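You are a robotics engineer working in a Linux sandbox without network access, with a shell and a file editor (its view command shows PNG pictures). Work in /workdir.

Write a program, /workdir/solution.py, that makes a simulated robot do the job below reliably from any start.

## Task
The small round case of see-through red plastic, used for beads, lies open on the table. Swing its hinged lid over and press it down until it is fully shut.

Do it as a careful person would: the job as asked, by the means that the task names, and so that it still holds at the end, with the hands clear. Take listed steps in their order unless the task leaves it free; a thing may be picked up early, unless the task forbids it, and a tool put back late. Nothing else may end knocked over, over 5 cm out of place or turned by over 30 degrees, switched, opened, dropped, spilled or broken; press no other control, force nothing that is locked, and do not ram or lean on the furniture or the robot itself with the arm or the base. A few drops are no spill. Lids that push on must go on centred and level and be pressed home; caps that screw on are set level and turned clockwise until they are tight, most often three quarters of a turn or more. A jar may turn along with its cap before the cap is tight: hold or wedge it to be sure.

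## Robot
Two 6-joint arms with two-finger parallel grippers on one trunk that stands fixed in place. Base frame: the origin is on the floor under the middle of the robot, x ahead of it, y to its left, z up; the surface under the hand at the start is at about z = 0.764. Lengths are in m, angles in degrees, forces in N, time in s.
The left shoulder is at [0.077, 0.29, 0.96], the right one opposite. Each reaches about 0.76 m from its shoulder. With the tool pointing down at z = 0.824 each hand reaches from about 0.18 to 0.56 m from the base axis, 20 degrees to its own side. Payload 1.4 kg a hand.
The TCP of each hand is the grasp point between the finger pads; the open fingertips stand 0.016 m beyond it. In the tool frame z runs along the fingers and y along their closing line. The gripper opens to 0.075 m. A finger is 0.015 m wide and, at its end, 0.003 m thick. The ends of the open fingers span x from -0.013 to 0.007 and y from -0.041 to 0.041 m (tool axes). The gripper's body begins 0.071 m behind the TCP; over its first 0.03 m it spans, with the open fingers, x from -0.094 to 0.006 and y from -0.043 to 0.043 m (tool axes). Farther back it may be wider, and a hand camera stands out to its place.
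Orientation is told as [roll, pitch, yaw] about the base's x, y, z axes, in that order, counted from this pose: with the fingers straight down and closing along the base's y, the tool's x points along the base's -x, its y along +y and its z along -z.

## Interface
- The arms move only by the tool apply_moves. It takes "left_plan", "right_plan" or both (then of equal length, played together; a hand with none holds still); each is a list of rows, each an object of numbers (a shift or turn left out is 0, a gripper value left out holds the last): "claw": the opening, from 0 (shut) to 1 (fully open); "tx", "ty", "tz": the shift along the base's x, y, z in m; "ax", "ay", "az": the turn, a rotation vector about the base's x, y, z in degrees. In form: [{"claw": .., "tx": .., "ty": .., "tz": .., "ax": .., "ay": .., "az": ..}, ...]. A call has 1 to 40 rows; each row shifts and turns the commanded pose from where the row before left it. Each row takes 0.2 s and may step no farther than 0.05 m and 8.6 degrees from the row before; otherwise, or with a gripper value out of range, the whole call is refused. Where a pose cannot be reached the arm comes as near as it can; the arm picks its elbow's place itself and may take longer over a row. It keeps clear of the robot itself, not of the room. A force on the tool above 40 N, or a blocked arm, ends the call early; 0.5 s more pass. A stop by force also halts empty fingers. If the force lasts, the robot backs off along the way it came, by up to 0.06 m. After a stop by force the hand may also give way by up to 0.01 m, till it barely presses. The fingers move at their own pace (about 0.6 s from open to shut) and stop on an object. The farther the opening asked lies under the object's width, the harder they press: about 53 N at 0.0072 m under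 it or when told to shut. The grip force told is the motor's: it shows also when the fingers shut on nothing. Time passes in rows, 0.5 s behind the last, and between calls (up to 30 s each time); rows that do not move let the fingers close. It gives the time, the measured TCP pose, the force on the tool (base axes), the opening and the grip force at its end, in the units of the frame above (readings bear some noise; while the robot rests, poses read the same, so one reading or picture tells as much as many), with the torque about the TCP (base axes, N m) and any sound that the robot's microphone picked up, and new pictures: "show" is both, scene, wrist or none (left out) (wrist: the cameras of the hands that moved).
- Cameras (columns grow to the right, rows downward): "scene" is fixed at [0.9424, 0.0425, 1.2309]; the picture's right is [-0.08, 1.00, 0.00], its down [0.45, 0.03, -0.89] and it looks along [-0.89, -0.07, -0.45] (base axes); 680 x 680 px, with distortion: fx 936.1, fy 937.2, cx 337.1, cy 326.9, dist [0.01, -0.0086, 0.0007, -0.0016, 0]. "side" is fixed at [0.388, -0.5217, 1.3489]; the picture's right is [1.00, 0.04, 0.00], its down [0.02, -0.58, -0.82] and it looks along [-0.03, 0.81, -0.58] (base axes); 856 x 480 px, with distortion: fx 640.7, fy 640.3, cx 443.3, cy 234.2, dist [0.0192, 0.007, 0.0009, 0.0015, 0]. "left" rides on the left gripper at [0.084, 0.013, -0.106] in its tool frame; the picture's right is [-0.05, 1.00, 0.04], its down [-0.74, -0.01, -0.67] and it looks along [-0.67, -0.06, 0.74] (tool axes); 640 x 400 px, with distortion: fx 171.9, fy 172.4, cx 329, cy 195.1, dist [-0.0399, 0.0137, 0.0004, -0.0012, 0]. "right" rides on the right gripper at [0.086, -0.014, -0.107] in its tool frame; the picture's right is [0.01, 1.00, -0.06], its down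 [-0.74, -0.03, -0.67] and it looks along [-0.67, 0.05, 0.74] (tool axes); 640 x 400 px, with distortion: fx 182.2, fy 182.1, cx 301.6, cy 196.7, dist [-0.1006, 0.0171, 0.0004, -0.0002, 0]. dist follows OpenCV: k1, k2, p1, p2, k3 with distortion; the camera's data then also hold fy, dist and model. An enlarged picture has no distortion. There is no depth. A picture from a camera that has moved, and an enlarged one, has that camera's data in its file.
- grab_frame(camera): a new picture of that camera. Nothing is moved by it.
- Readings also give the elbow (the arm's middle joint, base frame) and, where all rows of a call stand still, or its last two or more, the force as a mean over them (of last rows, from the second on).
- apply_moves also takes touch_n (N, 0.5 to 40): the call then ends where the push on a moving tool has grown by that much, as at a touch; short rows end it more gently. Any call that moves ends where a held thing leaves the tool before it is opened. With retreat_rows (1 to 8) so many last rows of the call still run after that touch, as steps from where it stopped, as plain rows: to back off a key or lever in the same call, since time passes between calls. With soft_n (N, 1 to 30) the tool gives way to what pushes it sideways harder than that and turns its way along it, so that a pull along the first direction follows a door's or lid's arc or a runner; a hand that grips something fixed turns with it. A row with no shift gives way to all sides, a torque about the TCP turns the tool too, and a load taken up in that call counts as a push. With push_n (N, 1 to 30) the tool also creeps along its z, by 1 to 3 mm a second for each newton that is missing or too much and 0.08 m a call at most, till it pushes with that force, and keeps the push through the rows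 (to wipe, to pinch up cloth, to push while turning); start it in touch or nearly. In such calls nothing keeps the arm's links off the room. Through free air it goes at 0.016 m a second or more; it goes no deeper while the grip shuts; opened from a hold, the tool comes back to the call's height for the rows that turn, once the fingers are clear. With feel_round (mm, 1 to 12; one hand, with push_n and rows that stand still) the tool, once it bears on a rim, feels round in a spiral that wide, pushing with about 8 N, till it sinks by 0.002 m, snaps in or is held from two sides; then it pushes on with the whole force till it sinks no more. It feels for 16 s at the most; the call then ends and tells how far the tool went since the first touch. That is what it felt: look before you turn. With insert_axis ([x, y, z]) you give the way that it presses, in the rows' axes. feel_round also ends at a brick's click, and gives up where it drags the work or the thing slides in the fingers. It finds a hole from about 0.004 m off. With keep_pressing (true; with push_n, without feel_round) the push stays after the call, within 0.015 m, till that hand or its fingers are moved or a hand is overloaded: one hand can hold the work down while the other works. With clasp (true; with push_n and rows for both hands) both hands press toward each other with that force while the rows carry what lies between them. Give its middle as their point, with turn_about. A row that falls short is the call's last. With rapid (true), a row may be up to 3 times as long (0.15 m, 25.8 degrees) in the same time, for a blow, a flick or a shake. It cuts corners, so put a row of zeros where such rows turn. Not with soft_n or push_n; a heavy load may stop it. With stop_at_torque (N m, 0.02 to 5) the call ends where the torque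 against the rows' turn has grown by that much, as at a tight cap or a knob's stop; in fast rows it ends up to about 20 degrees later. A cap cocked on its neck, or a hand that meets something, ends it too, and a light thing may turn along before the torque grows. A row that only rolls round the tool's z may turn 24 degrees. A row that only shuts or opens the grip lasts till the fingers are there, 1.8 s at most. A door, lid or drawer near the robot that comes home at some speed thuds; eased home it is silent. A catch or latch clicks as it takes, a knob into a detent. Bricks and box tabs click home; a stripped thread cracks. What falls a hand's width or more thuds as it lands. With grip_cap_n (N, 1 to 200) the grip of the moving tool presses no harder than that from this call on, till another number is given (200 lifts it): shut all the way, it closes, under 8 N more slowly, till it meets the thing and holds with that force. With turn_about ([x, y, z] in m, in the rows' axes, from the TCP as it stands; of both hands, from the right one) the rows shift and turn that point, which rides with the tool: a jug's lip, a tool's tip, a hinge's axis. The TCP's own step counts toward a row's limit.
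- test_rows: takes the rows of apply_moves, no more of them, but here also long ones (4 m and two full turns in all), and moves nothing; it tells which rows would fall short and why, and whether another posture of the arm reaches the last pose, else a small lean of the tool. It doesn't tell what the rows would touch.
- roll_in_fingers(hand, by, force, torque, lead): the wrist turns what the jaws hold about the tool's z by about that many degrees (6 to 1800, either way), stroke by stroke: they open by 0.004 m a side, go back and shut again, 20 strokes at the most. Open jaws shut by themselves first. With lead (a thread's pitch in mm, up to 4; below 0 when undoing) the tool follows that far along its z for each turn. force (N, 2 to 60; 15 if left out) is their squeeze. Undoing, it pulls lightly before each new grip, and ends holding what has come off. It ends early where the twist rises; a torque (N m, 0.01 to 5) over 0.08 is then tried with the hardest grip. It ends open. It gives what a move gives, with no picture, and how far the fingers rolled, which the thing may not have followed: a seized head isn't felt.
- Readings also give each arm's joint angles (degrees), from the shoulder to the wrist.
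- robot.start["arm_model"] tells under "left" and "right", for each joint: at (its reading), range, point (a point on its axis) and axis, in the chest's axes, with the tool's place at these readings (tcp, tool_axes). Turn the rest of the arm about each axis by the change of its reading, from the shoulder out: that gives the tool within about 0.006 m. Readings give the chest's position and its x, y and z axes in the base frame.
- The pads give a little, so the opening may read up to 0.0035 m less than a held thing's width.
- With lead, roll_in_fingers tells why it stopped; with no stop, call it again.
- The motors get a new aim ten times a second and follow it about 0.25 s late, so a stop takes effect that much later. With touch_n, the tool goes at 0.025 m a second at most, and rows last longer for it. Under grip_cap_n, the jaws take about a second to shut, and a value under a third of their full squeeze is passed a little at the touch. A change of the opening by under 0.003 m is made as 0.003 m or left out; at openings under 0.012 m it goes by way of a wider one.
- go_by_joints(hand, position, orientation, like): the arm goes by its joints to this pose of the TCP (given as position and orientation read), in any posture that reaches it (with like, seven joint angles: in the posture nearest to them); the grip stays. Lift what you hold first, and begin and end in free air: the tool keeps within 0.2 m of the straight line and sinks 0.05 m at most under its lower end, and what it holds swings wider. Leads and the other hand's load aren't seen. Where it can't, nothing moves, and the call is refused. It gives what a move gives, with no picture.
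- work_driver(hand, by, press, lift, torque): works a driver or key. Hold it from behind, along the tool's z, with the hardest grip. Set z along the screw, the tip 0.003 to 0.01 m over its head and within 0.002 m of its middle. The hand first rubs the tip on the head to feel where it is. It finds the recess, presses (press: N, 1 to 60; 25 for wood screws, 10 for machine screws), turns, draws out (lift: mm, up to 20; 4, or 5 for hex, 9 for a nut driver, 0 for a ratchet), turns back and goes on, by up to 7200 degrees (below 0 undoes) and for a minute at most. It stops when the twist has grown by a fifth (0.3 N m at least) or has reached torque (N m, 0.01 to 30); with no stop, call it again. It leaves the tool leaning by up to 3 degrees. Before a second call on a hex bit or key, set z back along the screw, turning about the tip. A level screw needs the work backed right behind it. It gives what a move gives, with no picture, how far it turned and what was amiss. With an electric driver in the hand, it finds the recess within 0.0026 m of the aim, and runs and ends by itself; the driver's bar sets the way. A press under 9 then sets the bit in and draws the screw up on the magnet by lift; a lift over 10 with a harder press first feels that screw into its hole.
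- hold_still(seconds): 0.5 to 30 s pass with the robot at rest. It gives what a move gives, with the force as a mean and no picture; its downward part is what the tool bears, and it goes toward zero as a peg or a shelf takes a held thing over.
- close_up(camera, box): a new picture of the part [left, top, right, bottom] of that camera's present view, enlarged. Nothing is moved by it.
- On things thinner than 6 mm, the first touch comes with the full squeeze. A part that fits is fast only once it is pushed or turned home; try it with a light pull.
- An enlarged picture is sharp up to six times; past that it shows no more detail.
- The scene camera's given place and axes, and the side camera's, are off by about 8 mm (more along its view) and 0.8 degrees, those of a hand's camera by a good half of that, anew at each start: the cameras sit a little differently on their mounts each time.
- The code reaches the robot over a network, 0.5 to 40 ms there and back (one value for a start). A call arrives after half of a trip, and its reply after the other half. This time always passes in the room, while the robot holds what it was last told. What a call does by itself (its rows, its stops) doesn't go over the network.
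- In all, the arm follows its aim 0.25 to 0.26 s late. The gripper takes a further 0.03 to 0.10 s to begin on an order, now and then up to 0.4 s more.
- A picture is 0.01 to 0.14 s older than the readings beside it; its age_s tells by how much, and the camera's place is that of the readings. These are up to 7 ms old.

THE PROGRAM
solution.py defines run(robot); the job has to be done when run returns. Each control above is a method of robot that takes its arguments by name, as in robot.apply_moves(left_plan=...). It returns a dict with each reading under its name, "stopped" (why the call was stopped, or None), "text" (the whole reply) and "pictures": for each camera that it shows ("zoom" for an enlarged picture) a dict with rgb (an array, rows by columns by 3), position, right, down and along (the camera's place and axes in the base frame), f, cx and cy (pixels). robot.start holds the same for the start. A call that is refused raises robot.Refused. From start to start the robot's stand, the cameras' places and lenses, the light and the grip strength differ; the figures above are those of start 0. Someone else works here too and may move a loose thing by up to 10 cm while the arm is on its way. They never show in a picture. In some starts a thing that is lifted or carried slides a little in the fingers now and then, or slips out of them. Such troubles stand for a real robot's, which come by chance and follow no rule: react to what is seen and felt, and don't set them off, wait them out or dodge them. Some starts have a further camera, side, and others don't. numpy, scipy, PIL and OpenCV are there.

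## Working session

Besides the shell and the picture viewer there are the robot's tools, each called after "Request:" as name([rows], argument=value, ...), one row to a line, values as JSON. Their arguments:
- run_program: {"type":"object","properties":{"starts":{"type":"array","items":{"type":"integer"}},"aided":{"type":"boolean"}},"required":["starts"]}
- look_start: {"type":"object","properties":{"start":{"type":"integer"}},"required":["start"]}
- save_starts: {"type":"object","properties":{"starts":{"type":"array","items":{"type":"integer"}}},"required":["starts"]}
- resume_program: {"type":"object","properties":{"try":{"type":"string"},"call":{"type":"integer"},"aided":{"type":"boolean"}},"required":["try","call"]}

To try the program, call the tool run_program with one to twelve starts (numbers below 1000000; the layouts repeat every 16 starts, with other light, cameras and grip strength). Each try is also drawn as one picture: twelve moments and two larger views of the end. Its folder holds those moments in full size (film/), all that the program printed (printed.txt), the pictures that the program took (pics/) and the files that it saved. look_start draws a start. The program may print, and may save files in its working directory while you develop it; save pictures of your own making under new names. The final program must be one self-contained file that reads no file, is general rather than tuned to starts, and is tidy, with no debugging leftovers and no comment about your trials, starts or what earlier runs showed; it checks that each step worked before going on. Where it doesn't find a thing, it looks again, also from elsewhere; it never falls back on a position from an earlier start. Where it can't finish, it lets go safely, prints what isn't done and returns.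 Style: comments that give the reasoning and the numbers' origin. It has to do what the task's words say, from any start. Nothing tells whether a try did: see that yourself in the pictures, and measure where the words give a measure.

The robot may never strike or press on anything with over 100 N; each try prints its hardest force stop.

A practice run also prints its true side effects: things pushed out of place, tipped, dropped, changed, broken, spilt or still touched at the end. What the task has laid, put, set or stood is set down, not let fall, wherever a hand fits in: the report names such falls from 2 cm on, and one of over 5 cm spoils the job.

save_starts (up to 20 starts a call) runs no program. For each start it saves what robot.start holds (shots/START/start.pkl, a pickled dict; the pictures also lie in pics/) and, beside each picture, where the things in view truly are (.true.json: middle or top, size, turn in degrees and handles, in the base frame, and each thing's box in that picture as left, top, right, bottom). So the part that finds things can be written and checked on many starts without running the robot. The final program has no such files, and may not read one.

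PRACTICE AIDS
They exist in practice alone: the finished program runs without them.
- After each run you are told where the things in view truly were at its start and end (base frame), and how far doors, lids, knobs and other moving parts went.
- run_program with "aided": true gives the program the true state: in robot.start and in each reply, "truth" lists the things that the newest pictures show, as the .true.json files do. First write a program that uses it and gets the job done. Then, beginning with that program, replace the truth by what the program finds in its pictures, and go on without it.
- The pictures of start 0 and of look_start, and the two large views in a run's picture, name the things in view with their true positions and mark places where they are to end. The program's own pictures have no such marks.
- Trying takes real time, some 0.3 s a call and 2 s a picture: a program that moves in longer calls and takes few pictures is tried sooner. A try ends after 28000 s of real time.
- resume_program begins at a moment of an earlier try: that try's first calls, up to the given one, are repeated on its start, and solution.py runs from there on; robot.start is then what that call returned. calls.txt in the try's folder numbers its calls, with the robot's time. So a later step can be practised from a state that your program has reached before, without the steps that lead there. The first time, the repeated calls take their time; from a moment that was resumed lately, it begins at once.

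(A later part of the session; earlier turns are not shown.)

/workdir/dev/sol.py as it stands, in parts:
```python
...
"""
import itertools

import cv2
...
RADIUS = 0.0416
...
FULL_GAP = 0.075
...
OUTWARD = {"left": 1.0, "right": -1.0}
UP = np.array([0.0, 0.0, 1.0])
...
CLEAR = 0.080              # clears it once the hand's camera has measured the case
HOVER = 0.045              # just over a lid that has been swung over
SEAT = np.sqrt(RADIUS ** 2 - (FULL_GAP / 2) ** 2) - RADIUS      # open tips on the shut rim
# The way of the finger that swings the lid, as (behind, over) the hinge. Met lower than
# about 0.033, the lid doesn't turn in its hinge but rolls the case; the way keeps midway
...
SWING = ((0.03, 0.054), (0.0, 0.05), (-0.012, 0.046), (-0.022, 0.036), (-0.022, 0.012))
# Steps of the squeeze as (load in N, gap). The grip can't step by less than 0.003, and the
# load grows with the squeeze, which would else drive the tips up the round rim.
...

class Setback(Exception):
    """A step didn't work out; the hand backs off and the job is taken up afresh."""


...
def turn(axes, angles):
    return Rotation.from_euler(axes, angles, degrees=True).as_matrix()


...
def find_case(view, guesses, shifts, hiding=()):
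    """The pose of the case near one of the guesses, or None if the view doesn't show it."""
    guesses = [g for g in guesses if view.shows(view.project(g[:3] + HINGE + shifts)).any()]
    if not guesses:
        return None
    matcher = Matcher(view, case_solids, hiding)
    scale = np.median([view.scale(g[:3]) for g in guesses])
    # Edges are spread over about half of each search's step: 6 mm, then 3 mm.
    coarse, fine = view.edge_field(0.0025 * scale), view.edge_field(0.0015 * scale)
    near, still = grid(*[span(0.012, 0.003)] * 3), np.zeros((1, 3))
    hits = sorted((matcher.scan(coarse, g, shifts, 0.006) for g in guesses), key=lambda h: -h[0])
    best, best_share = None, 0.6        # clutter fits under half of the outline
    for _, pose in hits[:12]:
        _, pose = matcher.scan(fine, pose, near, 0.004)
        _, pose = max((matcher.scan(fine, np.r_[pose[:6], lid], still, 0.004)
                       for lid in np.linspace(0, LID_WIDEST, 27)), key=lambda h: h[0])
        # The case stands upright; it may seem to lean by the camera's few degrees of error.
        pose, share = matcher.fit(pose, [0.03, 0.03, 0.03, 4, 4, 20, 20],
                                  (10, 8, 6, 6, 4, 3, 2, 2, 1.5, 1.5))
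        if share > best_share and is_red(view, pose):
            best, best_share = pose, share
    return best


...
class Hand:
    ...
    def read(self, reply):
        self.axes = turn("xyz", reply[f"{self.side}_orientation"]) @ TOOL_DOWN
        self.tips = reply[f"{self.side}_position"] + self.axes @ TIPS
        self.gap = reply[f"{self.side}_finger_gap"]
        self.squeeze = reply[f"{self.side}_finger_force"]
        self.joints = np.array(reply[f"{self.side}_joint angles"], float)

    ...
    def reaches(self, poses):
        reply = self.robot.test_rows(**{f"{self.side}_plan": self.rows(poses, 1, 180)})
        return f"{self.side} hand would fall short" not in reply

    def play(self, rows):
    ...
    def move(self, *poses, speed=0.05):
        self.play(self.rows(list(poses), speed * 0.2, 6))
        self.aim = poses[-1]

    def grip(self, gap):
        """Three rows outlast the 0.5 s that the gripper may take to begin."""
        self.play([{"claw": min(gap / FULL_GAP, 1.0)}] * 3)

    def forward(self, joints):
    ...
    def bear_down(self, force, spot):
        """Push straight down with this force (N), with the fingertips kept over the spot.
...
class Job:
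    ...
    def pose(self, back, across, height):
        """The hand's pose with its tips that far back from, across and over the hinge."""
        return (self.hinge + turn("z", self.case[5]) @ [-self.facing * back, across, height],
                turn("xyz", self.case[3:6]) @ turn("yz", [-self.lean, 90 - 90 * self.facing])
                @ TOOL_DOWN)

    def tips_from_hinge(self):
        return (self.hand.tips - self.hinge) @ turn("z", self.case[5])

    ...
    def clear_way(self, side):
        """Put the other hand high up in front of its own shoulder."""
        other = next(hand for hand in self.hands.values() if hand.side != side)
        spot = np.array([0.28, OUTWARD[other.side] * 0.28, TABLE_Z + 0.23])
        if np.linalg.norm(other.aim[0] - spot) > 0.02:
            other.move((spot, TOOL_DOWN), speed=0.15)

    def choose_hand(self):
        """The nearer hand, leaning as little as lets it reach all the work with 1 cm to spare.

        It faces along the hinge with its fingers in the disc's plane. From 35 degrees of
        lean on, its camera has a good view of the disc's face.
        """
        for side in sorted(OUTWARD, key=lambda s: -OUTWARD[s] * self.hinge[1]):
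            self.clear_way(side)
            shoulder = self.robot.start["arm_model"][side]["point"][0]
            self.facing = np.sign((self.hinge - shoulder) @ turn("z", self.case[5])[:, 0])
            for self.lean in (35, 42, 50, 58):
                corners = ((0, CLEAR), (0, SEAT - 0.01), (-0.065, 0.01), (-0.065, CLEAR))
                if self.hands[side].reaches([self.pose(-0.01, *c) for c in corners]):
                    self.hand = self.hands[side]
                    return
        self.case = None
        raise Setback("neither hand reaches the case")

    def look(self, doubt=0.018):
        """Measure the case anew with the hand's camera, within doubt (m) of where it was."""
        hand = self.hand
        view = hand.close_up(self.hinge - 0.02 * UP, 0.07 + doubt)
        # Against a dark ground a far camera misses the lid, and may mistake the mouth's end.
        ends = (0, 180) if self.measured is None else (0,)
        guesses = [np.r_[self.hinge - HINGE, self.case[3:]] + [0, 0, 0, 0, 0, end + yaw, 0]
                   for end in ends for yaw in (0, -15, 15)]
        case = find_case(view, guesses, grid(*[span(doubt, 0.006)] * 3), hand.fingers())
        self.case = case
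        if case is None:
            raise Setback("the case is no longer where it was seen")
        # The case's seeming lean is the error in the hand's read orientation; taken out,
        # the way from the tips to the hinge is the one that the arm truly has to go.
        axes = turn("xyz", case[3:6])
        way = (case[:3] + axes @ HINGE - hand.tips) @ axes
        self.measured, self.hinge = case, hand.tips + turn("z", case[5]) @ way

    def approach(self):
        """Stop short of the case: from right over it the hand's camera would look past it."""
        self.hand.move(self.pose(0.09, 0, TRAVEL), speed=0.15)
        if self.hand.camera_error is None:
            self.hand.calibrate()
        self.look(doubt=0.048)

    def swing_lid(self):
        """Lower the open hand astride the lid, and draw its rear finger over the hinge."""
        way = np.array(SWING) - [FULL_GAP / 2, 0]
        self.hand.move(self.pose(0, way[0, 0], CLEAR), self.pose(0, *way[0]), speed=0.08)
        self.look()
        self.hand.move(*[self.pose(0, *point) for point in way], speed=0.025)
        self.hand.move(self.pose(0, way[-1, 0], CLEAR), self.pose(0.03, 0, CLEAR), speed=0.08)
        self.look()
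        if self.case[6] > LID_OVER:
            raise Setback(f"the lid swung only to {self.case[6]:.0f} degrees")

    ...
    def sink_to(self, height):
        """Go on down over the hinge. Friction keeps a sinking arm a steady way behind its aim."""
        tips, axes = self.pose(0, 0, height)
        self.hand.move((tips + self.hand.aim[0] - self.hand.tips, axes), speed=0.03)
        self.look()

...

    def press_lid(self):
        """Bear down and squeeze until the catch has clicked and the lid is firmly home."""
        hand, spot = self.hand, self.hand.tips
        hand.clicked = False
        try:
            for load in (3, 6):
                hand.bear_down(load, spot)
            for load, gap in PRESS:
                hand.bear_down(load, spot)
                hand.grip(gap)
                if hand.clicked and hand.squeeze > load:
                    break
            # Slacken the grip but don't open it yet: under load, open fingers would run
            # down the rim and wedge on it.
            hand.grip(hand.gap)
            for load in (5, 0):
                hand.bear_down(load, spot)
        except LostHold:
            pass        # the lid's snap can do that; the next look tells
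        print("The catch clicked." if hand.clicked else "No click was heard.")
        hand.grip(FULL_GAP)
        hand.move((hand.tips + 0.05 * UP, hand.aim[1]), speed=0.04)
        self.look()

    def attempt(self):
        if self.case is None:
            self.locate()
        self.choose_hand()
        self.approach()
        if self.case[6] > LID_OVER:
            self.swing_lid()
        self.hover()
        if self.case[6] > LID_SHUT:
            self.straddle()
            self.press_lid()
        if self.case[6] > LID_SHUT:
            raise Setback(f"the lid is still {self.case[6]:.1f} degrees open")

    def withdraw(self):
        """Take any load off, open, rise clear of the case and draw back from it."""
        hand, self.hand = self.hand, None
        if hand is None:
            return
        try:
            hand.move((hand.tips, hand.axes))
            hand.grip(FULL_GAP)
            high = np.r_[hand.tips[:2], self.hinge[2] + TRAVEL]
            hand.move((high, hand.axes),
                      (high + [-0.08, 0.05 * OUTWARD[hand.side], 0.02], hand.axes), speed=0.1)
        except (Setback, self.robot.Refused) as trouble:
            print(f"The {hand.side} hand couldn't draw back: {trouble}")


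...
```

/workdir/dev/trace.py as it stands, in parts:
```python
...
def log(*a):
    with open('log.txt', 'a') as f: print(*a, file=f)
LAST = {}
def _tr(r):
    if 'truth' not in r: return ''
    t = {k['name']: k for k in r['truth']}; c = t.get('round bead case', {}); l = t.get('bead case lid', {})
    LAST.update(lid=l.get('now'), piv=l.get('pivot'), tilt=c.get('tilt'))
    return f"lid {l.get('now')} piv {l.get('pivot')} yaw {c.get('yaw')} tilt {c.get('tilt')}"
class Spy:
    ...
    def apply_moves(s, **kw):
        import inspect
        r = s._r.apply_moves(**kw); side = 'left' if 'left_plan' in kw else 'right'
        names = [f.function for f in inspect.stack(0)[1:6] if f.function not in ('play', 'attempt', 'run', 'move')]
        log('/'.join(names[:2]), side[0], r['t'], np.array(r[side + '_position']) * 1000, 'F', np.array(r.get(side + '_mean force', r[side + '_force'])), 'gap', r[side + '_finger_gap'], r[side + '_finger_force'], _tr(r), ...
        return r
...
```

```bash
cd /workdir && cat > dev/showlog.sh <<'E'
#!/bin/bash
# usage: showlog.sh DIR [from-pattern]
sed -n "/${2:-.}/,\$p" $1/log.txt | sed 's/piv //; s/\/press_lid//; s/\/straddle//; s/hinge \[[^]]*\] //; s/  */ /g; s/stopped in row/STOP/; s/(.* hand): the held thing.*//' | cut -c1-150
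E
chmod +x dev/showlog.sh; dev/showlog.sh runs/008_start17; for s in 25 26 31; do echo == $s; dev/showlog.sh runs/008_start$s sink_to | head -n -2; done
```

```text
clear_way/choose_hand r 4.5 [ 287.6 -278.9 1009.9] F [ 2.9 1.7 -0.4] gap 0.075 0.0 lid 130.0 [0.541, 0.01, 0.832] yaw -89.0 tilt 0 
approach l 7.0 [461.8 6.6 967.1] F [ 0.8 -0.7 2.2] gap 0.075 0.1 lid 130.0 [0.541, 0.01, 0.832] yaw -89.0 tilt 0 
 look 0.94 lean 50 ang [ -3. 0.3 2.9 129.4] tips [-74.3 8.3 108.2] lag [1.1 0.6 6.1]
swing_lid l 9.8 [536.1 -6.7 921.3] F [ 0.3 -0.3 2.8] gap 0.075 0.0 lid 130.0 [0.541, 0.01, 0.832] yaw -89.0 tilt 0 
 look 0.88 lean 50 ang [ -3. -0.3 3.9 129.7] tips [ 1.5 -10.2 63.9] lag [-0.7 -1.7 8.5]
swing_lid l 14.3 [539.1 -55.5 878.2] F [-0.6 -0.6 1.4] gap 0.075 0.0 lid 60.5 [0.541, 0.01, 0.832] yaw -89.0 tilt 0 
swing_lid l 16.9 [502.5 -0. 931.9] F [ 4.3 -5.9 1.3] gap 0.075 0.0 lid 60.5 [0.541, 0.01, 0.832] yaw -89.0 tilt 0 
 look 0.93 lean 50 ang [-2.2 -1. 3.2 61.1] tips [-32. -0.3 73.1] lag [-1.6 -1.1 -5.6]
hover l 19.2 [533.5 0.9 911.6] F [-0.7 -0.7 1.3] gap 0.075 0.0 lid 60.5 [0.541, 0.01, 0.832] yaw -89.0 tilt 0 
 look 0.92 lean 50 ang [-2.3 -0.9 3.7 60.7] tips [ 0.4 -0.7 54.4] lag [-0.5 -1.3 8. ]
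sink_to l 21.9 [533.3 1.2 857.1] F [ 0.6 -3. 2. ] gap 0.075 0.1 lid 22.6 [0.541, 0.01, 0.832] yaw -89.0 tilt 0 
 look 0.93 lean 50 ang [-2. -1.2 3.4 23.4] tips [ 1.8 0.4 -0.6] lag [-0.2 -1.7 7.9]
sink_to l 23.5 [534.3 -1.8 837.9] F [ 0. -1.7 2.9] gap 0.075 0.1 lid 4.1 [0.541, 0.01, 0.832] yaw -89.0 tilt 0 
 look 0.93 lean 50 ang [-2.1 -1.1 0.8 5.2] tips [ 3.6 -1.9 -19.2] lag [ 2.7 -4.3 11.8]
bear_down l 24.8 [534.4 -1.7 837. ] F [ 2.3 -1.9 2.6] gap 0.075 0.0 lid 3.7 [0.541, 0.01, 0.832] yaw -89.0 tilt 0 
bear_down l 26.4 [534. -1.7 835.1] F [ 2.2 -3.1 4.5] gap 0.075 0.4 lid 3.2 [0.541, 0.01, 0.832] yaw -89.0 tilt 0 
bear_down l 27.7 [533.3 -1.5 833.4] F [-1.3 -1.3 7.4] gap 0.075 0.1 lid 2.9 [0.541, 0.01, 0.832] yaw -89.0 tilt 0 
grip l 29.1 [533.2 -1.2 833.3] F [ 2.1 -2.3 7.7] gap 0.0726 11.9 lid -0.0 [0.541, 0.01, 0.832] yaw -89.0 tilt 0 click 
grip l 30.2 [531.5 -1.1 831.4] F [ 0.7 -0.8 7.2] gap 0.0741 16.4 lid -0.0 [0.54, 0.011, 0.832] yaw -89.0 tilt 0 
bear_down l 31.6 [532.3 -0.4 832.6] F [-1.7 0.9 4.6] gap 0.0741 16.7 lid -0.0 [0.54, 0.011, 0.832] yaw -89.0 tilt 0 
bear_down l 34.8 [541.5 -4.8 846.4] F [ 0.8 0. -0.3] gap 0.073 0.0 lid -0.0 [0.543, 0.004, 0.832] yaw -85.0 tilt 0 STOP 8 
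grip l 36.0 [541.4 -4.8 846.3] F [ 0.1 -0.3 -0.1] gap 0.073 0.1 lid -0.0 [0.543, 0.004, 0.832] yaw -85.0 tilt 0 
press_lid l 37.9 [539. -3. 882.1] F [ 1.1 -0.1 -3.4] gap 0.073 0.1 lid -0.0 [0.543, 0.004, 0.832] yaw -86.0 tilt 0 
 look 0.93 lean 50 ang [-0.9 -1.9 6.6 -0.5] tips [ 7.9 4.3 22.2] lag [ -2.7 2. -14.4]
withdraw l 39.0 [538.5 -2.3 880.9] F [-2.8 1.9 -0.4] gap 0.073 0.2 lid -0.0 [0.543, 0.004, 0.832] yaw -86.0 tilt 0 
grip/withdraw l 40.2 [538.3 -2.5 881. ] F [-2.1 2. -0.2] gap 0.073 0.0 lid -0.0 [0.543, 0.004, 0.832] yaw -86.0 tilt 0 
withdraw l 42.8 [459. 48.8 977.6] F [ 6.7 -4.7 1.3] gap 0.073 0.0 lid -0.0 [0.543, 0.004, 0.832] yaw -86.0 tilt 0 
== 25
sink_to l 20.8 [503.6 42.8 859.5] F [-1.7 1. 1.3] gap 0.075 0.0 lid 21.7 [0.501, 0.042, 0.847] yaw -90.0 tilt 0 
 look 0.92 lean 35 ang [ 0.8 3. -1.9 22.3] tips [ 1.7 -1.9 -0.8] lag [-1.1 -3.6 8.5]
sink_to l 22.3 [507.1 43.3 841.7] F [-0.1 -1.2 2.5] gap 0.075 0.1 lid 4.2 [0.503, 0.042, 0.847] yaw -90.0 tilt 1 
 look 0.95 lean 35 ang [ 0. 3.7 -1.8 4.5] tips [ 5.3 -1.8 -18.9] lag [ 4.1 -5.4 13.6]
bear_down l 23.3 [506.5 42.6 841.3] F [ 2.2 -2.9 2.8] gap 0.075 0.1 lid 3.9 [0.503, 0.042, 0.847] yaw -90.0 tilt 1 
bear_down l 24.6 [505.4 43. 840.2] F [ 3.2 -2.8 5.5] gap 0.075 0.4 lid 3.7 [0.502, 0.042, 0.847] yaw -90.0 tilt 0 
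bear_down l 25.7 [505.1 43.3 839.1] F [-3.5 2.1 7.5] gap 0.075 0.3 lid 3.6 [0.502, 0.042, 0.847] yaw -90.0 tilt 0 
grip l 27.1 [504.7 44.2 838.6] F [-3. 2.1 6.8] gap 0.0728 16.4 lid 0.8 [0.501, 0.042, 0.847] yaw -90.0 tilt 0 
bear_down l 28.7 [504.4 44.1 838.1] F [ 0.7 -1.1 9.4] gap 0.0725 11.0 lid -0.0 [0.502, 0.042, 0.847] yaw -90.0 tilt 0 click 
grip l 30.0 [504.4 44. 838. ] F [-0.5 0.2 9.3] gap 0.072 32.5 lid -0.0 [0.502, 0.042, 0.847] yaw -90.0 tilt 0 
grip l 31.1 [503.8 44.4 836. ] F [-0.3 0.3 8.4] gap 0.0742 19.1 lid -0.0 [0.501, 0.042, 0.847] yaw -90.0 tilt 0 
bear_down l 32.8 [504.9 44.7 837. ] F [-5.4 2.4 3.5] gap 0.0742 19.3 lid -0.0 [0.501, 0.042, 0.847] yaw -90.0 tilt 0 
bear_down l 34.5 [505.9 43.5 840. ] F [ 1. -0.3 0.6] gap 0.0731 12.6 lid -0.0 [0.502, 0.042, 0.847] yaw -90.0 tilt 1 
grip l 35.6 [505.9 43.5 839.9] F [ 0.9 -0.3 0.7] gap 0.0731 12.7 lid -0.0 [0.502, 0.042, 0.847] yaw -90.0 tilt 1 
press_lid l 37.5 [503.5 45. 881.2] F [-0.5 0.2 -1.9] gap 0.075 0.1 lid -0.0 [0.5, 0.044, 0.847] yaw -90.0 tilt 0 
 look 0.91 lean 35 ang [ 0.5 2.2 -1.7 -0.2] tips [ 4.6 -0.2 19.7] lag [-2.8 1.7 -8.8]
withdraw l 38.4 [502.8 46.2 880.5] F [-2.7 1.8 -0.9] gap 0.075 0.0 lid -0.0 [0.5, 0.044, 0.847] yaw -90.0 tilt 0 
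== 26
sink_to r 19.9 [474.2 -46.2 857.7] F [-0.3 0.7 1.7] gap 0.075 0.1 lid 22.7 [0.474, -0.048, 0.839] yaw -93.0 tilt 0 
 look 0.93 lean 35 ang [ 4.2 0.9 -6.5 23.7] tips [ 1.5 -1. 0.6] lag [1.3 1.2 8.3]
sink_to r 21.5 [474.8 -45.2 837.7] F [-0.8 -0.2 4.3] gap 0.075 0.1 lid 3.9 [0.476, -0.047, 0.839] yaw -93.0 tilt 1 
 look 0.95 lean 35 ang [ 4.3 1.9 -5.9 4.3] tips [ 1.7 -2. -19.5] lag [ 3.5 1.1 12.6]
bear_down r 22.6 [474.3 -45.2 837.2] F [-3.5 -2.3 3.2] gap 0.075 0.6 lid 3.8 [0.475, -0.047, 0.839] yaw -93.0 tilt 0 
bear_down r 23.9 [473.2 -45. 836.3] F [1.7 1.9 4.3] gap 0.075 0.1 lid 3.7 [0.475, -0.047, 0.839] yaw -93.0 tilt 0 
bear_down r 25.0 [472.9 -44.9 835.4] F [-2.8 -1.8 6.7] gap 0.075 0.4 lid 3.6 [0.475, -0.047, 0.839] yaw -93.0 tilt 0 
grip r 27.0 [478.1 -42.1 839.2] F [-1.1 -0.7 7.1] gap 0.0714 1.6 lid -0.0 [0.48, -0.046, 0.84] yaw -93.0 tilt 2 click STOP 3 
grip r 28.1 [476.9 -42.3 838.6] F [-0.9 -0.6 0. ] gap 0.075 0.1 lid -0.0 [0.478, -0.044, 0.839] yaw -93.0 tilt 0 
press_lid r 30.1 [469.9 -47.1 876.1] F [ 0.3 -0.4 -1.5] gap 0.075 0.1 lid -0.0 [0.476, -0.046, 0.839] yaw -89.0 tilt 0 
 look 0.94 lean 35 ang [ 4.8 0.4 -2.4 -0.2] tips [-3.5 -4.2 17.8] lag [ -7.5 -5.1 -12.7]
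withdraw r 31.1 [467.4 -47.8 875.2] F [3. 1.9 1.6] gap 0.075 0.1 lid -0.0 [0.476, -0.046, 0.839] yaw -89.0 tilt 0 
== 31
sink_to r 22.0 [516.6 -19.9 851.2] F [-6.4 -2.7 0.7] gap 0.075 0.0 lid 19.1 [0.512, -0.014, 0.843] yaw -92.0 tilt 0 
 look 0.91 lean 35 ang [ 0.1 3.8 -3. 20.1] tips [ 1.5 -0.8 -1.7] lag [1.3 1.2 7.6]
sink_to r 23.5 [518.6 -19.1 836.1] F [-6.5 -4.8 1.5] gap 0.075 0.1 lid 4.0 [0.514, -0.013, 0.844] yaw -91.0 tilt 1 
 look 0.9 lean 35 ang [ 0.2 4.8 -2.1 4.2] tips [ 3.5 -1. -16.8] lag [ 4.9 1.2 14.4]
bear_down r 24.6 [517.8 -19.4 834.8] F [2.9 1.8 2.3] gap 0.075 0.2 lid 3.9 [0.512, -0.013, 0.843] yaw -91.0 tilt 0 
bear_down r 25.9 [517. -18.9 833.7] F [1. 1.3 5.1] gap 0.075 0.1 lid 3.4 [0.512, -0.013, 0.843] yaw -91.0 tilt 0 
bear_down r 27.1 [517.5 -19.7 832.5] F [-5.7 -3.4 8.2] gap 0.075 0.1 lid 3.0 [0.512, -0.013, 0.843] yaw -91.0 tilt 0 
grip r 28.7 [517.1 -18.6 832.5] F [-2.4 -1.8 7.2] gap 0.0724 7.9 lid -0.0 [0.512, -0.013, 0.843] yaw -91.0 tilt 0 click 
bear_down r 29.8 [517. -19. 832.] F [-3.8 -1.7 10.1] gap 0.0724 8.2 lid -0.0 [0.512, -0.013, 0.843] yaw -91.0 tilt 0 
grip r 31.2 [516.8 -18.5 832. ] F [-4.5 -3.3 9.5] gap 0.0718 34.2 lid -0.0 [0.512, -0.013, 0.843] yaw -91.0 tilt 0 
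grip r 32.3 [516.2 -19.3 829.9] F [-0.1 0.1 9.5] gap 0.0739 27.7 lid -0.0 [0.512, -0.013, 0.843] yaw -91.0 tilt 0 
bear_down r 34.0 [517.3 -19.4 830.8] F [-6. -3.8 4. ] gap 0.0739 27.6 lid -0.0 [0.512, -0.013, 0.843] yaw -91.0 tilt 0 
bear_down r 35.8 [518.8 -18.8 833.1] F [-1.2 -1.4 0.7] gap 0.0732 19.4 lid -0.0 [0.513, -0.013, 0.844] yaw -91.0 tilt 0 
grip r 36.9 [519. -18.9 833. ] F [-2. -1.2 0.6] gap 0.075 0.0 lid -0.0 [0.512, -0.013, 0.843] yaw -91.0 tilt 0 
press_lid r 38.8 [516.1 -20.5 872.3] F [-6.3 -4.3 -2.3] gap 0.075 0.0 lid -0.0 [0.512, -0.014, 0.843] yaw -90.0 tilt 0 
 look 0.95 lean 35 ang [-1.2 3.2 -1.3 0.5] tips [ 0.6 -2.9 17.2] lag [ -3.2 -1.8 -10.8]
withdraw r 39.9 [515.9 -20.1 871.3] F [3.5 3.1 1.6] gap 0.075 0.0 lid -0.0 [0.512, -0.014, 0.843] yaw -90.0 tilt 0 
```

```bash
cd /workdir && python - <<'E'
s=open('dev/sol.py').read()
def rep(a,b,n=1):
    global s
    assert s.count(a)==n,(a,s.count(a))
    s=s.replace(a,b)
rep('''SEAT = np.sqrt(RADIUS ** 2 - (FULL_GAP / 2) ** 2) - RADIUS      # open tips on the shut rim
''','''SEAT = -0.019              # where the open tips meet the rim, with the lid on its catch
''')
a=s.index('    def choose_hand'); b=s.index('    def look(')
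s=s[:a]+'''    def choose_lean(self, hand):
        """Lean as little as lets this hand reach all the work with 1 cm to spare, if it can.

        It faces along the hinge with its fingers in the disc's plane. From 35 degrees of
        lean on, its camera has a good view of the disc's face.
        """
        shoulder = self.robot.start["arm_model"][hand.side]["point"][0]
        self.facing = np.sign((self.hinge - shoulder) @ turn("z", self.case[5])[:, 0])
        corners = ((0, CLEAR), (0, SEAT - 0.01), (-0.065, 0.01), (-0.065, CLEAR))
        for self.lean in (35, 42, 50, 58):
            if hand.reaches([self.pose(-0.01, *corner) for corner in corners]):
                return True
        return False

    def choose_hand(self):
        """The nearer of the hands that reach the case."""
        for side in sorted(OUTWARD, key=lambda s: -OUTWARD[s] * self.hinge[1]):
            self.clear_way(side)
            if self.choose_lean(self.hands[side]):
                self.hand = self.hands[side]
                return
        self.case = None
        raise Setback("neither hand reaches the case")

'''+s[b:]
rep('''        self.look(doubt=0.048)
''','''        self.look(doubt=0.048)
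        if not self.choose_lean(self.hand):
            raise Setback("the case stands beyond this hand's reach")
''')
rep("best, best_share = None, 0.6        # clutter fits under half of the outline","best, best_share = None, 0.7        # other round things fit up to two thirds of it")
open('dev/sol.py','w').write(s)
E
cat > dev/exp_release.py <<'E'

def _state():
    return np.array(LAST['piv']) * 1000, LAST['yaw']
def trial(self, variant, level):
    h = self.hand
    h.move(self.pose(0, 0, HOVER)); self.look()
    if h.gap < 0.0745: h.grip(0.068); h.grip(FULL_GAP)
    self.sink_to(0.0); self.sink_to(SEAT - 0.003)
    t = self.tips_from_hinge() * 1000
    spot = h.tips; note = ''; p0, y0 = _state(); sq = None; tl = 0
    try:
        for load in (3, 6, 8): h.bear_down(load, spot)
        h.grip(0.0715)
        if level: h.bear_down(12, spot); h.grip(0.068)
        p0, y0 = _state(); sq = (h.gap, h.squeeze)
        if variant == 'A':
            h.bear_down(5, spot); h.bear_down(0, spot)
        if variant == 'B':
            h.bear_down(5, spot); h.bear_down(2, spot); tl = LAST['tilt']; h.grip(FULL_GAP); tl = max(tl, LAST['tilt']); h.bear_down(0, spot)
        if variant == 'C':
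            h.bear_down(6, spot)
            rest = (h.tips, h.axes)
            rows = h.rows([rest], 0.049, 8.5); h.aim = rest
            h.play(rows + [{'claw': 1.0}] * 3)
    except LostHold: note = 'LOST'
    tl = max(tl, LAST['tilt'])
    h.grip(FULL_GAP); g = (h.gap, h.squeeze); tl = max(tl, LAST['tilt'])
    h.move((h.tips + 0.05 * UP, h.aim[1]), speed=0.04)
    p1, y1 = _state()
    log('TRIAL', variant, level, 'tips', t, 'sq', sq, note, 'open', g, 'moved', p1 - p0, y1 - y0, 'tilt', tl)
    self.look()
_att = Job.attempt
def attempt(self):
    _att(self)
    for level in (0, 1):
        for v in 'ABC': trial(self, v, level)
Job.attempt = attempt
E
sed -i "s/tilt=c.get('tilt'))/tilt=c.get('tilt'), yaw=c.get('yaw'))/" dev/trace.py
cat dev/sol.py dev/trace.py dev/exp_release.py > solution.py; python -c "import solution"
```

```text
(no output)
```

Request:
run_program(starts=[17,18,25,26,28], aided=true)

```text
start 17: the program ran to its end; ended at 168 s after 136 calls; force stops 0; side effects: bead case was pushed out of place; bead case is still touched; bead case lid is still touched; picture: runs/009_start17/film.png
truly, at the start (base frame, m): bead case lid middle [0.541, 0.012, 0.864], turned to 130.0 degrees (shut 0.0, open 130.0); round bead case middle [0.541, 0.01, 0.793], turned -89.0 degrees; wooden bead middle [0.541, -0.006, 0.765], turned -79.0 degrees; white paper sheet middle [0.653, 0.172, 0.754], its own corners [[0.506, 0.27, 0.754], [0.521, 0.055, 0.754], [0.8, 0.074, 0.754], [0.784, 0.29, 0.754]], 100% lying open; teaspoon middle [0.64, 0.032, 0.761], turned 3.0 degrees; sponge middle [0.585, 0.346, 0.77]; white paper strip middle [0.568, -0.364, 0.754], its own corners [[0.512, -0.224, 0.754], [0.498, -0.499, 0.754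], [0.623, -0.505, 0.754], [0.637, -0.23, 0.754]], 100% lying open
truly, at the end (base frame, m): bead case lid middle [0.443, 0.038, 0.979], turned to -0.0 degrees (shut 0.0, open 130.0); round bead case middle [0.446, 0.064, 0.96], turned -100.0 degrees; wooden bead middle [0.443, 0.051, 0.931], turned -137.0 degrees; teaspoon middle [0.64, 0.032, 0.761], turned 3.0 degrees; white paper sheet middle [0.653, 0.172, 0.754], its own corners [[0.506, 0.27, 0.754], [0.521, 0.055, 0.754], [0.8, 0.074, 0.754], [0.784, 0.29, 0.754]], 100% lying open; white paper strip middle [0.568, -0.364, 0.754], its own corners [[0.512, -0.224, 0.754], [0.498, -0.499, 0.754], [0.623, -0.505, 0.754], [0.637, -0.23, 0.754]], 100% lying open; sponge middle [0.585, 0.346, 0.77]; gem bowl middle [0.748, -0.083, 0.793], turned -110.0 degrees
truly, parts that move: bead case lid turns from 0 (shut) to 130 (open) degrees: 130 at the start, -0 to 130 on the way, -0 at the end
The catch clicked.
Done: the lid is shut (seen at -0.1 degrees).

start 18: the program ran to its end; ended at 154 s after 133 calls; force stops 0; side effects: none; picture: runs/009_start18/film.png
truly, at the start (base frame, m): bead case lid middle [0.542, -0.078, 0.863], turned to 121.1 degrees (shut 0.0, open 130.0); round bead case middle [0.543, -0.075, 0.792], turned -96.0 degrees; white paper strip middle [0.523, -0.45, 0.753], its own corners [[0.486, -0.303, 0.753], [0.438, -0.574, 0.753], [0.561, -0.596, 0.753], [0.609, -0.325, 0.753]], 100% lying open; sponge middle [0.561, 0.259, 0.769]
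truly, at the end (base frame, m): bead case lid middle [0.529, -0.112, 0.812], turned to -0.0 degrees (shut 0.0, open 130.0); round bead case middle [0.527, -0.087, 0.792], turned -85.0 degrees; teaspoon middle [0.644, -0.065, 0.76], turned -4.0 degrees; gem bowl middle [0.744, -0.16, 0.792], turned -101.0 degrees; sponge middle [0.561, 0.259, 0.769]; white paper sheet middle [0.674, 0.072, 0.753], its own corners [[0.54, 0.188, 0.753], [0.529, -0.028, 0.753], [0.807, -0.043, 0.753], [0.819, 0.173, 0.753]], 100% lying open; white paper strip middle [0.523, -0.45, 0.753], its own corners [[0.486, -0.303, 0.753], [0.438, -0.574, 0.753], [0.561, -0.596, 0.753], [0.609, -0.325, 0.753]], 100% lying open; plywood gift tag middle [0.598, 0.408, 0.755], turned -50.0 degrees
truly, parts that move: bead case lid turns from 0 (shut) to 130 (open) degrees: 121.1 at the start, -0 to 121.1 on the way, -0 at the end
The catch clicked.
Done: the lid is shut (seen at 0.5 degrees).

start 25: the program ran to its end; ended at 177 s after 176 calls; force stops 0; side effects: bead case tipped; bead case was pushed out of place; picture: runs/009_start25/film.png
truly, at the start (base frame, m): bead case lid middle [0.501, 0.043, 0.879], turned to 130.0 degrees (shut 0.0, open 130.0); round bead case middle [0.501, 0.042, 0.808], turned -90.0 degrees; white paper strip middle [0.52, -0.333, 0.769], its own corners [[0.468, -0.192, 0.769], [0.448, -0.466, 0.769], [0.573, -0.475, 0.769], [0.593, -0.201, 0.769]], 100% lying open; white paper sheet middle [0.617, 0.202, 0.769], its own corners [[0.472, 0.303, 0.769], [0.483, 0.087, 0.769], [0.762, 0.101, 0.769], [0.751, 0.316, 0.769]], 100% lying open; teaspoon middle [0.601, 0.062, 0.776], turned 2.0 degrees; sponge middle [0.563,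 0.407, 0.785]
truly, at the end (base frame, m): bead case lid middle [0.705, 0.254, 0.783], turned to -0.0 degrees (shut 0.0, open 130.0); white paper sheet middle [0.625, 0.201, 0.77], its own corners [[0.476, 0.295, 0.769], [0.497, 0.08, 0.769], [0.774, 0.107, 0.769], [0.754, 0.322, 0.769]], 100% lying open; sponge middle [0.563, 0.407, 0.785]; teaspoon middle [0.601, 0.062, 0.776], turned 2.0 degrees; plywood gift tag middle [0.514, 0.507, 0.771], turned -115.0 degrees; round bead case middle [0.685, 0.279, 0.782], turned -90.0 degrees; white paper strip middle [0.52, -0.333, 0.769], its own corners [[0.468, -0.192, 0.769], [0.448, -0.466, 0.769], [0.573, -0.475, 0.769], [0.593, -0.201, 0.769]], 100% lying open; flat back gem middle [0.736, 0.368, 0.776], turned 138.0 degrees; plywood gift tag middle [0.622, 0.537, 0.771], turned -115.0 degrees; flat back gem middle [0.743, 0.393, 0.776], turned 101.0 degrees; gem tray middle [0.762, 0.376, 0.776], turned -90.0 degrees; gem bowl middle [0.721, -0.009, 0.808], turned -90.0 degrees; flat back gem middle [0.763, 0.382, 0.776], turned 175.0 degrees; string art plaque middle [0.579, -0.589, 0.927], turned 173.0 degrees; paint brush middle [0.578, -0.502, 0.773], turned 6.0 degrees; flat back gem middle [0.783, 0.359, 0.776], turned -10.0 degrees
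truly, parts that move: bead case lid turns from 0 (shut) to 130 (open) degrees: 130 at the start, -0 to 130 on the way, -0 at the end
The catch clicked.
Setback: the case is no longer where it was seen
Setback: neither hand reaches the case
Setback: neither hand reaches the case
Setback: neither hand reaches the case
Setback: neither hand reaches the case
Setback: neither hand reaches the case
Not done: the lid of the bead case was not seen to be shut.

start 26: the program ran to its end; ended at 146 s after 126 calls; force stops 0; side effects: none; picture: runs/009_start26/film.png
truly, at the start (base frame, m): bead case lid middle [0.474, -0.049, 0.871], turned to 125.0 degrees (shut 0.0, open 130.0); round bead case middle [0.474, -0.048, 0.8], turned -93.0 degrees; wooden bead middle [0.474, -0.064, 0.772], turned -83.0 degrees; white paper sheet middle [0.597, 0.106, 0.761], its own corners [[0.457, 0.214, 0.761], [0.458, -0.002, 0.761], [0.737, -0.002, 0.761], [0.736, 0.214, 0.761]], 100% lying open; sponge middle [0.542, 0.32, 0.778]; teaspoon middle [0.575, -0.033, 0.768], turned -1.0 degrees; white paper strip middle [0.476, -0.424, 0.761], its own corners [[0.43, -0.28, 0.761], [0.398, -0.553, 0.761], [0.522, -0.568, 0.761], [0.554, -0.295, 0.761]], 100% lying open; gem bowl middle [0.679, -0.158, 0.801], turned -65.0 degrees; plywood gift tag middle [0.495, 0.434, 0.763], turned -135.0 degrees
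truly, at the end (base frame, m): bead case lid middle [0.478, -0.08, 0.82], turned to -0.0 degrees (shut 0.0, open 130.0); round bead case middle [0.472, -0.055, 0.8], turned -75.0 degrees; wooden bead middle [0.477, -0.07, 0.772], turned -85.0 degrees; teaspoon middle [0.575, -0.033, 0.768], turned -1.0 degrees; sponge middle [0.542, 0.32, 0.778]; gem bowl middle [0.679, -0.158, 0.801], turned -65.0 degrees; plywood gift tag middle [0.495, 0.434, 0.763], turned -135.0 degrees; white paper sheet middle [0.597, 0.106, 0.761], its own corners [[0.457, 0.214, 0.761], [0.458, -0.002, 0.761], [0.737, -0.002, 0.761], [0.736, 0.214, 0.761]], 100% lying open; white paper strip middle [0.476, -0.424, 0.761], its own corners [[0.43, -0.28, 0.761], [0.398, -0.553, 0.761], [0.522, -0.568, 0.761], [0.554, -0.295, 0.761]], 100% lying open; ink pad lid middle [0.508, 0.576, 0.778], turned to -0.0 degrees (shut 0.0, open 180.0); heart print vase middle [0.679, -0.393, 0.834], turned -93.0 degrees; ink pad middle [0.509, 0.576, 0.768], turned -93.0 degrees
truly, parts that move: bead case lid turns from 0 (shut) to 130 (open) degrees: 125 at the start, -0 to 125 on the way, -0 at the end; ink pad lid turns from 0 (shut) to 180 (open) degrees: -0 at the start, -0 to -0 on the way, -0 at the end
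The catch clicked.
Done: the lid is shut (seen at -0.1 degrees).

start 28: the program ran to its end; ended at 167 s after 164 calls; force stops 0; side effects: bead case tipped; bead case was pushed out of place; picture: runs/009_start28/film.png
truly, at the start (base frame, m): bead case lid middle [0.455, -0.046, 0.866], turned to 125.0 degrees (shut 0.0, open 130.0); round bead case middle [0.456, -0.044, 0.795], turned -96.0 degrees; white paper sheet middle [0.587, 0.103, 0.756], its own corners [[0.453, 0.218, 0.756], [0.442, 0.002, 0.756], [0.72, -0.012, 0.756], [0.732, 0.203, 0.756]], 100% lying open; teaspoon middle [0.557, -0.035, 0.763], turned -4.0 degrees; white paper strip middle [0.437, -0.419, 0.756], its own corners [[0.399, -0.273, 0.756], [0.351, -0.544, 0.756], [0.474, -0.566, 0.758], [0.522, -0.295, 0.756]], 100% lying open; sponge middle [0.548, 0.341, 0.772]; plywood gift tag middle [0.491, 0.435, 0.757], turned -93.0 degrees; gem bowl middle [0.654, -0.134, 0.795], turned -65.0 degrees
truly, at the end (base frame, m): bead case lid middle [0.543, -0.387, 0.769], turned to -0.0 degrees (shut 0.0, open 130.0); round bead case middle [0.522, -0.364, 0.769], turned -9.0 degrees; teaspoon middle [0.557, -0.035, 0.763], turned -4.0 degrees; gem bowl middle [0.654, -0.134, 0.795], turned -65.0 degrees; white paper strip middle [0.435, -0.42, 0.756], its own corners [[0.397, -0.274, 0.756], [0.35, -0.545, 0.756], [0.473, -0.566, 0.758], [0.52, -0.295, 0.756]], 100% lying open; white paper sheet middle [0.587, 0.103, 0.756], its own corners [[0.453, 0.218, 0.756], [0.442, 0.002, 0.756], [0.72, -0.012, 0.756], [0.732, 0.203, 0.756]], 100% lying open; plywood gift tag middle [0.491, 0.435, 0.757], turned -93.0 degrees; sponge middle [0.548, 0.341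, 0.772]; heart print vase middle [0.601, -0.517, 0.829], turned -73.0 degrees; paint dish middle [0.771, -0.041, 0.769], turned -149.0 degrees; paint brush middle [0.555, -0.58, 0.76], turned -22.0 degrees
truly, parts that move: bead case lid turns from 0 (shut) to 130 (open) degrees: 125 at the start, -0 to 125 on the way, -0 at the end; ink pad lid turns from 0 (shut) to 180 (open) degrees: -0 at the start, -0 to -0 on the way, -0 at the end; butterfly box flap turns from 0 (shut) to 95 (open) degrees: -0 at the start, -0 to -0 on the way, -0 at the end; butterfly box lid turns from 0 (shut) to 115 (open) degrees: -0 at the start, -0 to -0 on the way, -0 at the end; rose print box flap turns from 0 (shut) to 95 (open) degrees: 0 at the start, 0 to 0 on the way, 0 at the end
The catch clicked.
Setback: the case is no longer where it was seen
Setback: the case is no longer where it was seen
Setback: neither hand reaches the case
Setback: neither hand reaches the case
Setback: neither hand reaches the case
Setback: neither hand reaches the case
Not done: the lid of the bead case was not seen to be shut.
```

```bash
cd /workdir && for d in runs/009_*; do echo $d; grep TRIAL $d/log.txt | sed 's/  */ /g; s/TRIAL //'; done
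```

```text
runs/009_start17
A 0 tips [ 1.4 1. -21.6] sq (0.0742, 27.5) open (0.075, 0.1) moved [-1. 2. 0.] -2.0 tilt 3
B 0 tips [ 5.2 2. -19.6] sq (0.074, 26.6) open (0.075, 0.1) moved [2. 0. 0.] 1.0 tilt 4
C 0 tips [ 0.5 -1. -19.5] sq (0.0744, 32.5) open (0.075, 0.0) moved [-3. -3. -1.] 3.0 tilt 0
A 1 tips [ 0.6 -5.7 -13.3] sq (0.0737, 51.3) LOST open (0.075, 0.1) moved [-2. -2. 0.] -2.0 tilt 9
B 1 tips [ 1.2 1.1 -20.8] sq (0.0736, 50.4) open (0.075, 0.0) moved [-3. 3. 0.] -4.0 tilt 4
C 1 tips [ -0.1 -5.9 -14.2] sq (0.0738, 51.1) open (0.075, 0.3) moved [-8. 2. 28.] -2.0 tilt 2
runs/009_start18
A 0 tips [ 2. 0.1 -21.3] sq (0.0744, 19.2) open (0.0735, 14.5) moved [-1. 0. 0.] 2.0 tilt 1
B 0 tips [ 2.5 0.1 -22. ] sq (0.0744, 18.9) open (0.075, 0.1) moved [-5. -5. 0.] 0.0 tilt 1
C 0 tips [ 1.8 0.3 -21.4] sq (0.0744, 19.5) open (0.075, 0.2) moved [-6. -4. 0.] 0.0 tilt 0
A 1 tips [ 2.8 0.2 -21.8] sq (0.0738, 43.2) open (0.075, 0.0) moved [-1. 0. 0.] 2.0 tilt 6
B 1 tips [ 2.9 0.1 -21.7] sq (0.0738, 43.0) open (0.075, 0.1) moved [-2. -2. 0.] 2.0 tilt 2
C 1 tips [ 2.8 0. -22.5] sq (0.0738, 43.1) open (0.075, 0.0) moved [-1. -1. 0.] 3.0 tilt 0
runs/009_start25
A 0 tips [ 1.5 0. -21.9] sq (0.0742, 25.1) open (0.0745, 0.1) moved [0. 1. 0.] -1.0 tilt 3
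B 0 tips [ -0.1 0. -22.1] sq (0.0742, 24.9) open (0.075, 0.4) moved [-6. 3. 36.] 0.0 tilt 0
C 0 tips [ 0.6 -0.2 -23.1] sq (0.0711, 0.1) open (0.075, 0.1) moved [0. 0. 0.] 0.0 tilt 89
runs/009_start26
A 0 tips [ 0.8 -0.9 -21.6] sq (0.0742, 24.3) open (0.075, 0.1) moved [-1. -2. 0.] 4.0 tilt 0
B 0 tips [ 3.1 1.3 -19.4] sq (0.0744, 20.9) open (0.075, 0.1) moved [-1. -1. 0.] 2.0 tilt 0
C 0 tips [ 0.9 -0.3 -22.5] sq (0.0742, 24.5) open (0.075, 0.1) moved [-1. -2. 0.] 5.0 tilt 0
A 1 tips [ 1.3 -0. -21.6] sq (0.0736, 42.7) open (0.075, 0.0) moved [-1. -1. 0.] 2.0 tilt 3
B 1 tips [ 1. 0.7 -19.9] sq (0.0736, 42.9) LOST open (0.0748, 0.0) moved [3. 2. 0.] -3.0 tilt 0
C 1 tips [ 0.3 -0.1 -22.1] sq (0.0738, 43.1) open (0.075, 0.1) moved [-1. -1. 0.] 4.0 tilt 0
runs/009_start28
A 0 tips [ -0.2 -0.4 -21.9] sq (0.0742, 18.7) open (0.0751, 0.2) moved [-5. -4. 38.] 0.0 tilt 0
B 0 tips [ -0.3 -0.8 -22.8] sq (0.0709, 0.0) open (0.0751, 0.1) moved [0. 0. 0.] 0.0 tilt 89
```

```bash
cd /workdir && cat > solution.py <<'E'
def run(robot):
    def g(x, n=3):
        r = robot.apply_moves(left_plan=[{'claw': x / 75}] * n, right_plan=[{'claw': x / 75}] * n)
        return f"{x}:{r['left_finger_gap']*1000:.1f}/{r['right_finger_gap']*1000:.1f}"
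    for seq in ([73.5, 75], [73, 75], [69, 73.5, 75, 69, 75], [69, 73.5, 69, 75], [69, 73.5, 69, 75], [66, 73.5, 75, 75], [66, 73, 75, 75], [66, 72.5, 75, 75], [66, 72, 75, 75], [66, 71.5, 75], [60, 61, 62, 63, 64, 65, 66], [60, 58, 56, 54, 52]):
        print(*[g(x) for x in seq]); g(65); g(75)
E
```

```text
(no output)
```

Request:
run_program(starts=[18], aided=true)

```text
start 18: the program ran to its end; ended at 88 s after 72 calls; force stops 0; side effects: none; picture: runs/010_start18/film.png
truly, at the start (base frame, m): bead case lid middle [0.542, -0.078, 0.863], turned to 121.1 degrees (shut 0.0, open 130.0); round bead case middle [0.543, -0.075, 0.792], turned -96.0 degrees; white paper strip middle [0.523, -0.45, 0.753], its own corners [[0.486, -0.303, 0.753], [0.438, -0.574, 0.753], [0.561, -0.596, 0.753], [0.609, -0.325, 0.753]], 100% lying open; sponge middle [0.561, 0.259, 0.769]
truly, at the end (base frame, m): bead case lid middle [0.542, -0.078, 0.863], turned to 121.1 degrees (shut 0.0, open 130.0); round bead case middle [0.543, -0.075, 0.792], turned -96.0 degrees; white paper strip middle [0.523, -0.45, 0.753], its own corners [[0.486, -0.303, 0.753], [0.438, -0.574, 0.753], [0.561, -0.596, 0.753], [0.609, -0.325, 0.753]], 100% lying open; sponge middle [0.561, 0.259, 0.769]
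truly, parts that move: bead case lid turns from 0 (shut) to 130 (open) degrees: 121.1 at the start, 121.1 to 121.1 on the way, 121.1 at the end
73.5:75.0/75.0 75:75.0/75.0
73:75.0/75.0 75:75.0/75.0
69:69.0/69.0 73.5:74.1/74.1 75:74.1/74.1 69:69.0/69.0 75:75.0/75.0
69:69.0/69.0 73.5:74.1/74.1 69:69.0/69.0 75:75.0/75.0
69:69.0/69.0 73.5:74.1/74.1 69:69.0/69.0 75:75.0/75.0
66:66.0/66.0 73.5:74.1/74.1 75:74.1/74.1 75:74.1/74.1
66:66.0/66.0 73:72.9/72.9 75:72.9/72.9 75:72.9/72.9
66:66.0/66.0 72.5:72.9/72.9 75:72.9/72.9 75:72.9/72.9
66:66.0/66.0 72:72.0/72.0 75:75.0/75.0 75:75.0/75.0
66:66.0/66.0 71.5:71.1/71.1 75:75.0/75.0
60:60.0/60.0 61:60.0/60.0 62:63.0/63.0 63:63.0/63.0 64:63.0/63.0 65:66.0/66.0 66:66.0/66.0
60:60.0/60.0 58:57.0/57.0 56:57.0/57.0 54:54.0/54.0 52:51.0/51.0
```

```bash
cd /workdir && python - <<'E'
s=open('dev/sol.py').read()
def rep(a,b,n=1):
    global s
    assert s.count(a)==n,(a,s.count(a))
    s=s.replace(a,b)
rep('''SEAT = -0.019              # where the open tips meet the rim, with the lid on its catch
''','''SEAT = -0.017              # where tips WORK_GAP apart meet the rim, the lid on its catch
''')
a=s.index('# Steps of the squeeze'); b=s.index('class Setback')
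s=s[:a]+'''# The disc is wider than the grip. The wider the tips, the less a squeeze drives them up its
# rim; but at their end stops they would wedge on it, with nothing left to open by.
WORK_GAP = FULL_GAP - 0.002
# Steps of the squeeze as (downward load in N, gap). The lid has 0.003 to go and 0.002 more
# keep it pressed home; the load holds the tips down against four times as hard a squeeze.
PRESS = ((10, WORK_GAP - 0.005), (16, WORK_GAP - 0.009))


'''+s[b:]
rep('''        self.play([{"claw": min(gap / FULL_GAP, 1.0)}] * 3)
''','''        self.play([{"claw": gap / FULL_GAP}] * 3)

    def release(self):
        """Take off load and squeeze at once; either one alone would run the tips along the rim."""
        rest = self.tips, self.axes
        rows = self.rows([rest], 0.049, 8.5)
        self.aim = rest
        self.play(rows + [{"claw": 1.0}] * 3)
''')
rep('''        if self.hand.camera_error is None:
''','''        # The grip steps by 0.003 at least, so it gets to its width from a narrower one.
        for gap in (WORK_GAP - 0.005, WORK_GAP):
            self.hand.grip(gap)
        if self.hand.camera_error is None:
''')
rep("way = np.array(SWING) - [FULL_GAP / 2, 0]","way = np.array(SWING) - [WORK_GAP / 2, 0]")
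a=s.index('    def press_lid'); b=s.index('    def attempt')
s=s[:a]+'''    def press_lid(self):
        """Bear down and squeeze until the catch clicks."""
        hand, spot = self.hand, self.hand.tips
        hand.clicked = False
        try:
            for load in (3, 6):
                hand.bear_down(load, spot)
            for load, gap in PRESS:
                hand.bear_down(load, spot)
                hand.grip(gap)
                if hand.clicked:
                    break
            hand.bear_down(6, spot)     # as much as a single row can unwind
        except LostHold:
            pass        # the lid's snap can do that as well as a slip; the next look tells
        print("The catch clicked." if hand.clicked else "No click was heard.")

    def let_go(self):
        """Open, and rise just enough to see that the case stays behind."""
        hand = self.hand
        for _ in range(3):
            hand.release()
            tips, axes = hand.aim
            hand.move((tips + 0.025 * UP, axes), speed=0.03)
            self.look()
            if self.tips_from_hinge()[2] > SEAT:
                return
            # It hangs wedged between the tips: set it down, and squeeze them up off its rim.
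            hand.move((tips - 0.008 * UP, axes), speed=0.02)
            with contextlib.suppress(LostHold):
                hand.grip(PRESS[-1][1])
        raise Setback("the case sticks between the open fingers")

'''+s[b:]
rep('''            self.press_lid()
''','''            self.press_lid()
            self.let_go()
''')
rep('''            hand.move((hand.tips, hand.axes))
            hand.grip(FULL_GAP)
''','''            hand.release()
''')
rep('import itertools\n','import contextlib\nimport itertools\n')
open('dev/sol.py','w').write(s)
E
cat > dev/exp_release.py <<'E'

def _state():
    return np.array(LAST['piv']) * 1000, LAST['yaw']
def trial(self, variant, g0, g1):
    h = self.hand
    h.move(self.pose(0, 0, HOVER + 0.02), self.pose(0, 0, HOVER - 0.02), speed=0.1)
    h.grip(0.064); h.grip(g0); self.look()
    self.sink_to(0.0); self.sink_to(np.sqrt(RADIUS ** 2 - g0 ** 2 / 4) - RADIUS + 0.002)
    t = self.tips_from_hinge() * 1000
    spot = h.tips; note = ''; p0, y0 = _state(); sq = None; tl = 0; z0 = h.tips
    try:
        for load in (3, 6, 10): h.bear_down(load, spot)
        h.grip(g1)
        p0, y0 = _state(); sq = (h.gap, h.squeeze)
        h.bear_down(6, spot); z0 = h.tips
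        rest = (h.tips, h.axes)
        rows = h.rows([rest], 0.049, 8.5); h.aim = rest; note = f'rows{len(rows)}'
        if variant == 'D': rows[-1] = dict(rows[-1], claw=1.0)
        h.play(rows + [{'claw': 1.0}] * 3)
    except LostHold: note += 'LOST'
    tl = max(tl, LAST['tilt']); dz = (h.tips - z0) * 1000
    if 'LOST' in note: h.grip(FULL_GAP)
    g = (h.gap, h.squeeze)
    h.move((h.tips + 0.025 * UP, h.aim[1]), speed=0.03)
    p1, y1 = _state()
    self.look()
    log('TRIAL', variant, g0, 'tips', t, 'sq', sq, note, 'kick', dz, 'open', g, 'moved', p1 - p0, y1 - y0, 'tilt', tl, 'h', round(self.tips_from_hinge()[2] * 1000), 'lid', round(self.case[6], 1))
_att = Job.attempt
def attempt(self):
    _att(self)
    for g in ((0.070, 0.067), (0.073, 0.068)):
        for v in 'CD': trial(self, v, *g)
Job.attempt = attempt
E
cat dev/sol.py dev/trace.py dev/exp_release.py > solution.py; python -c "import solution"
```

```text
(no output)
```

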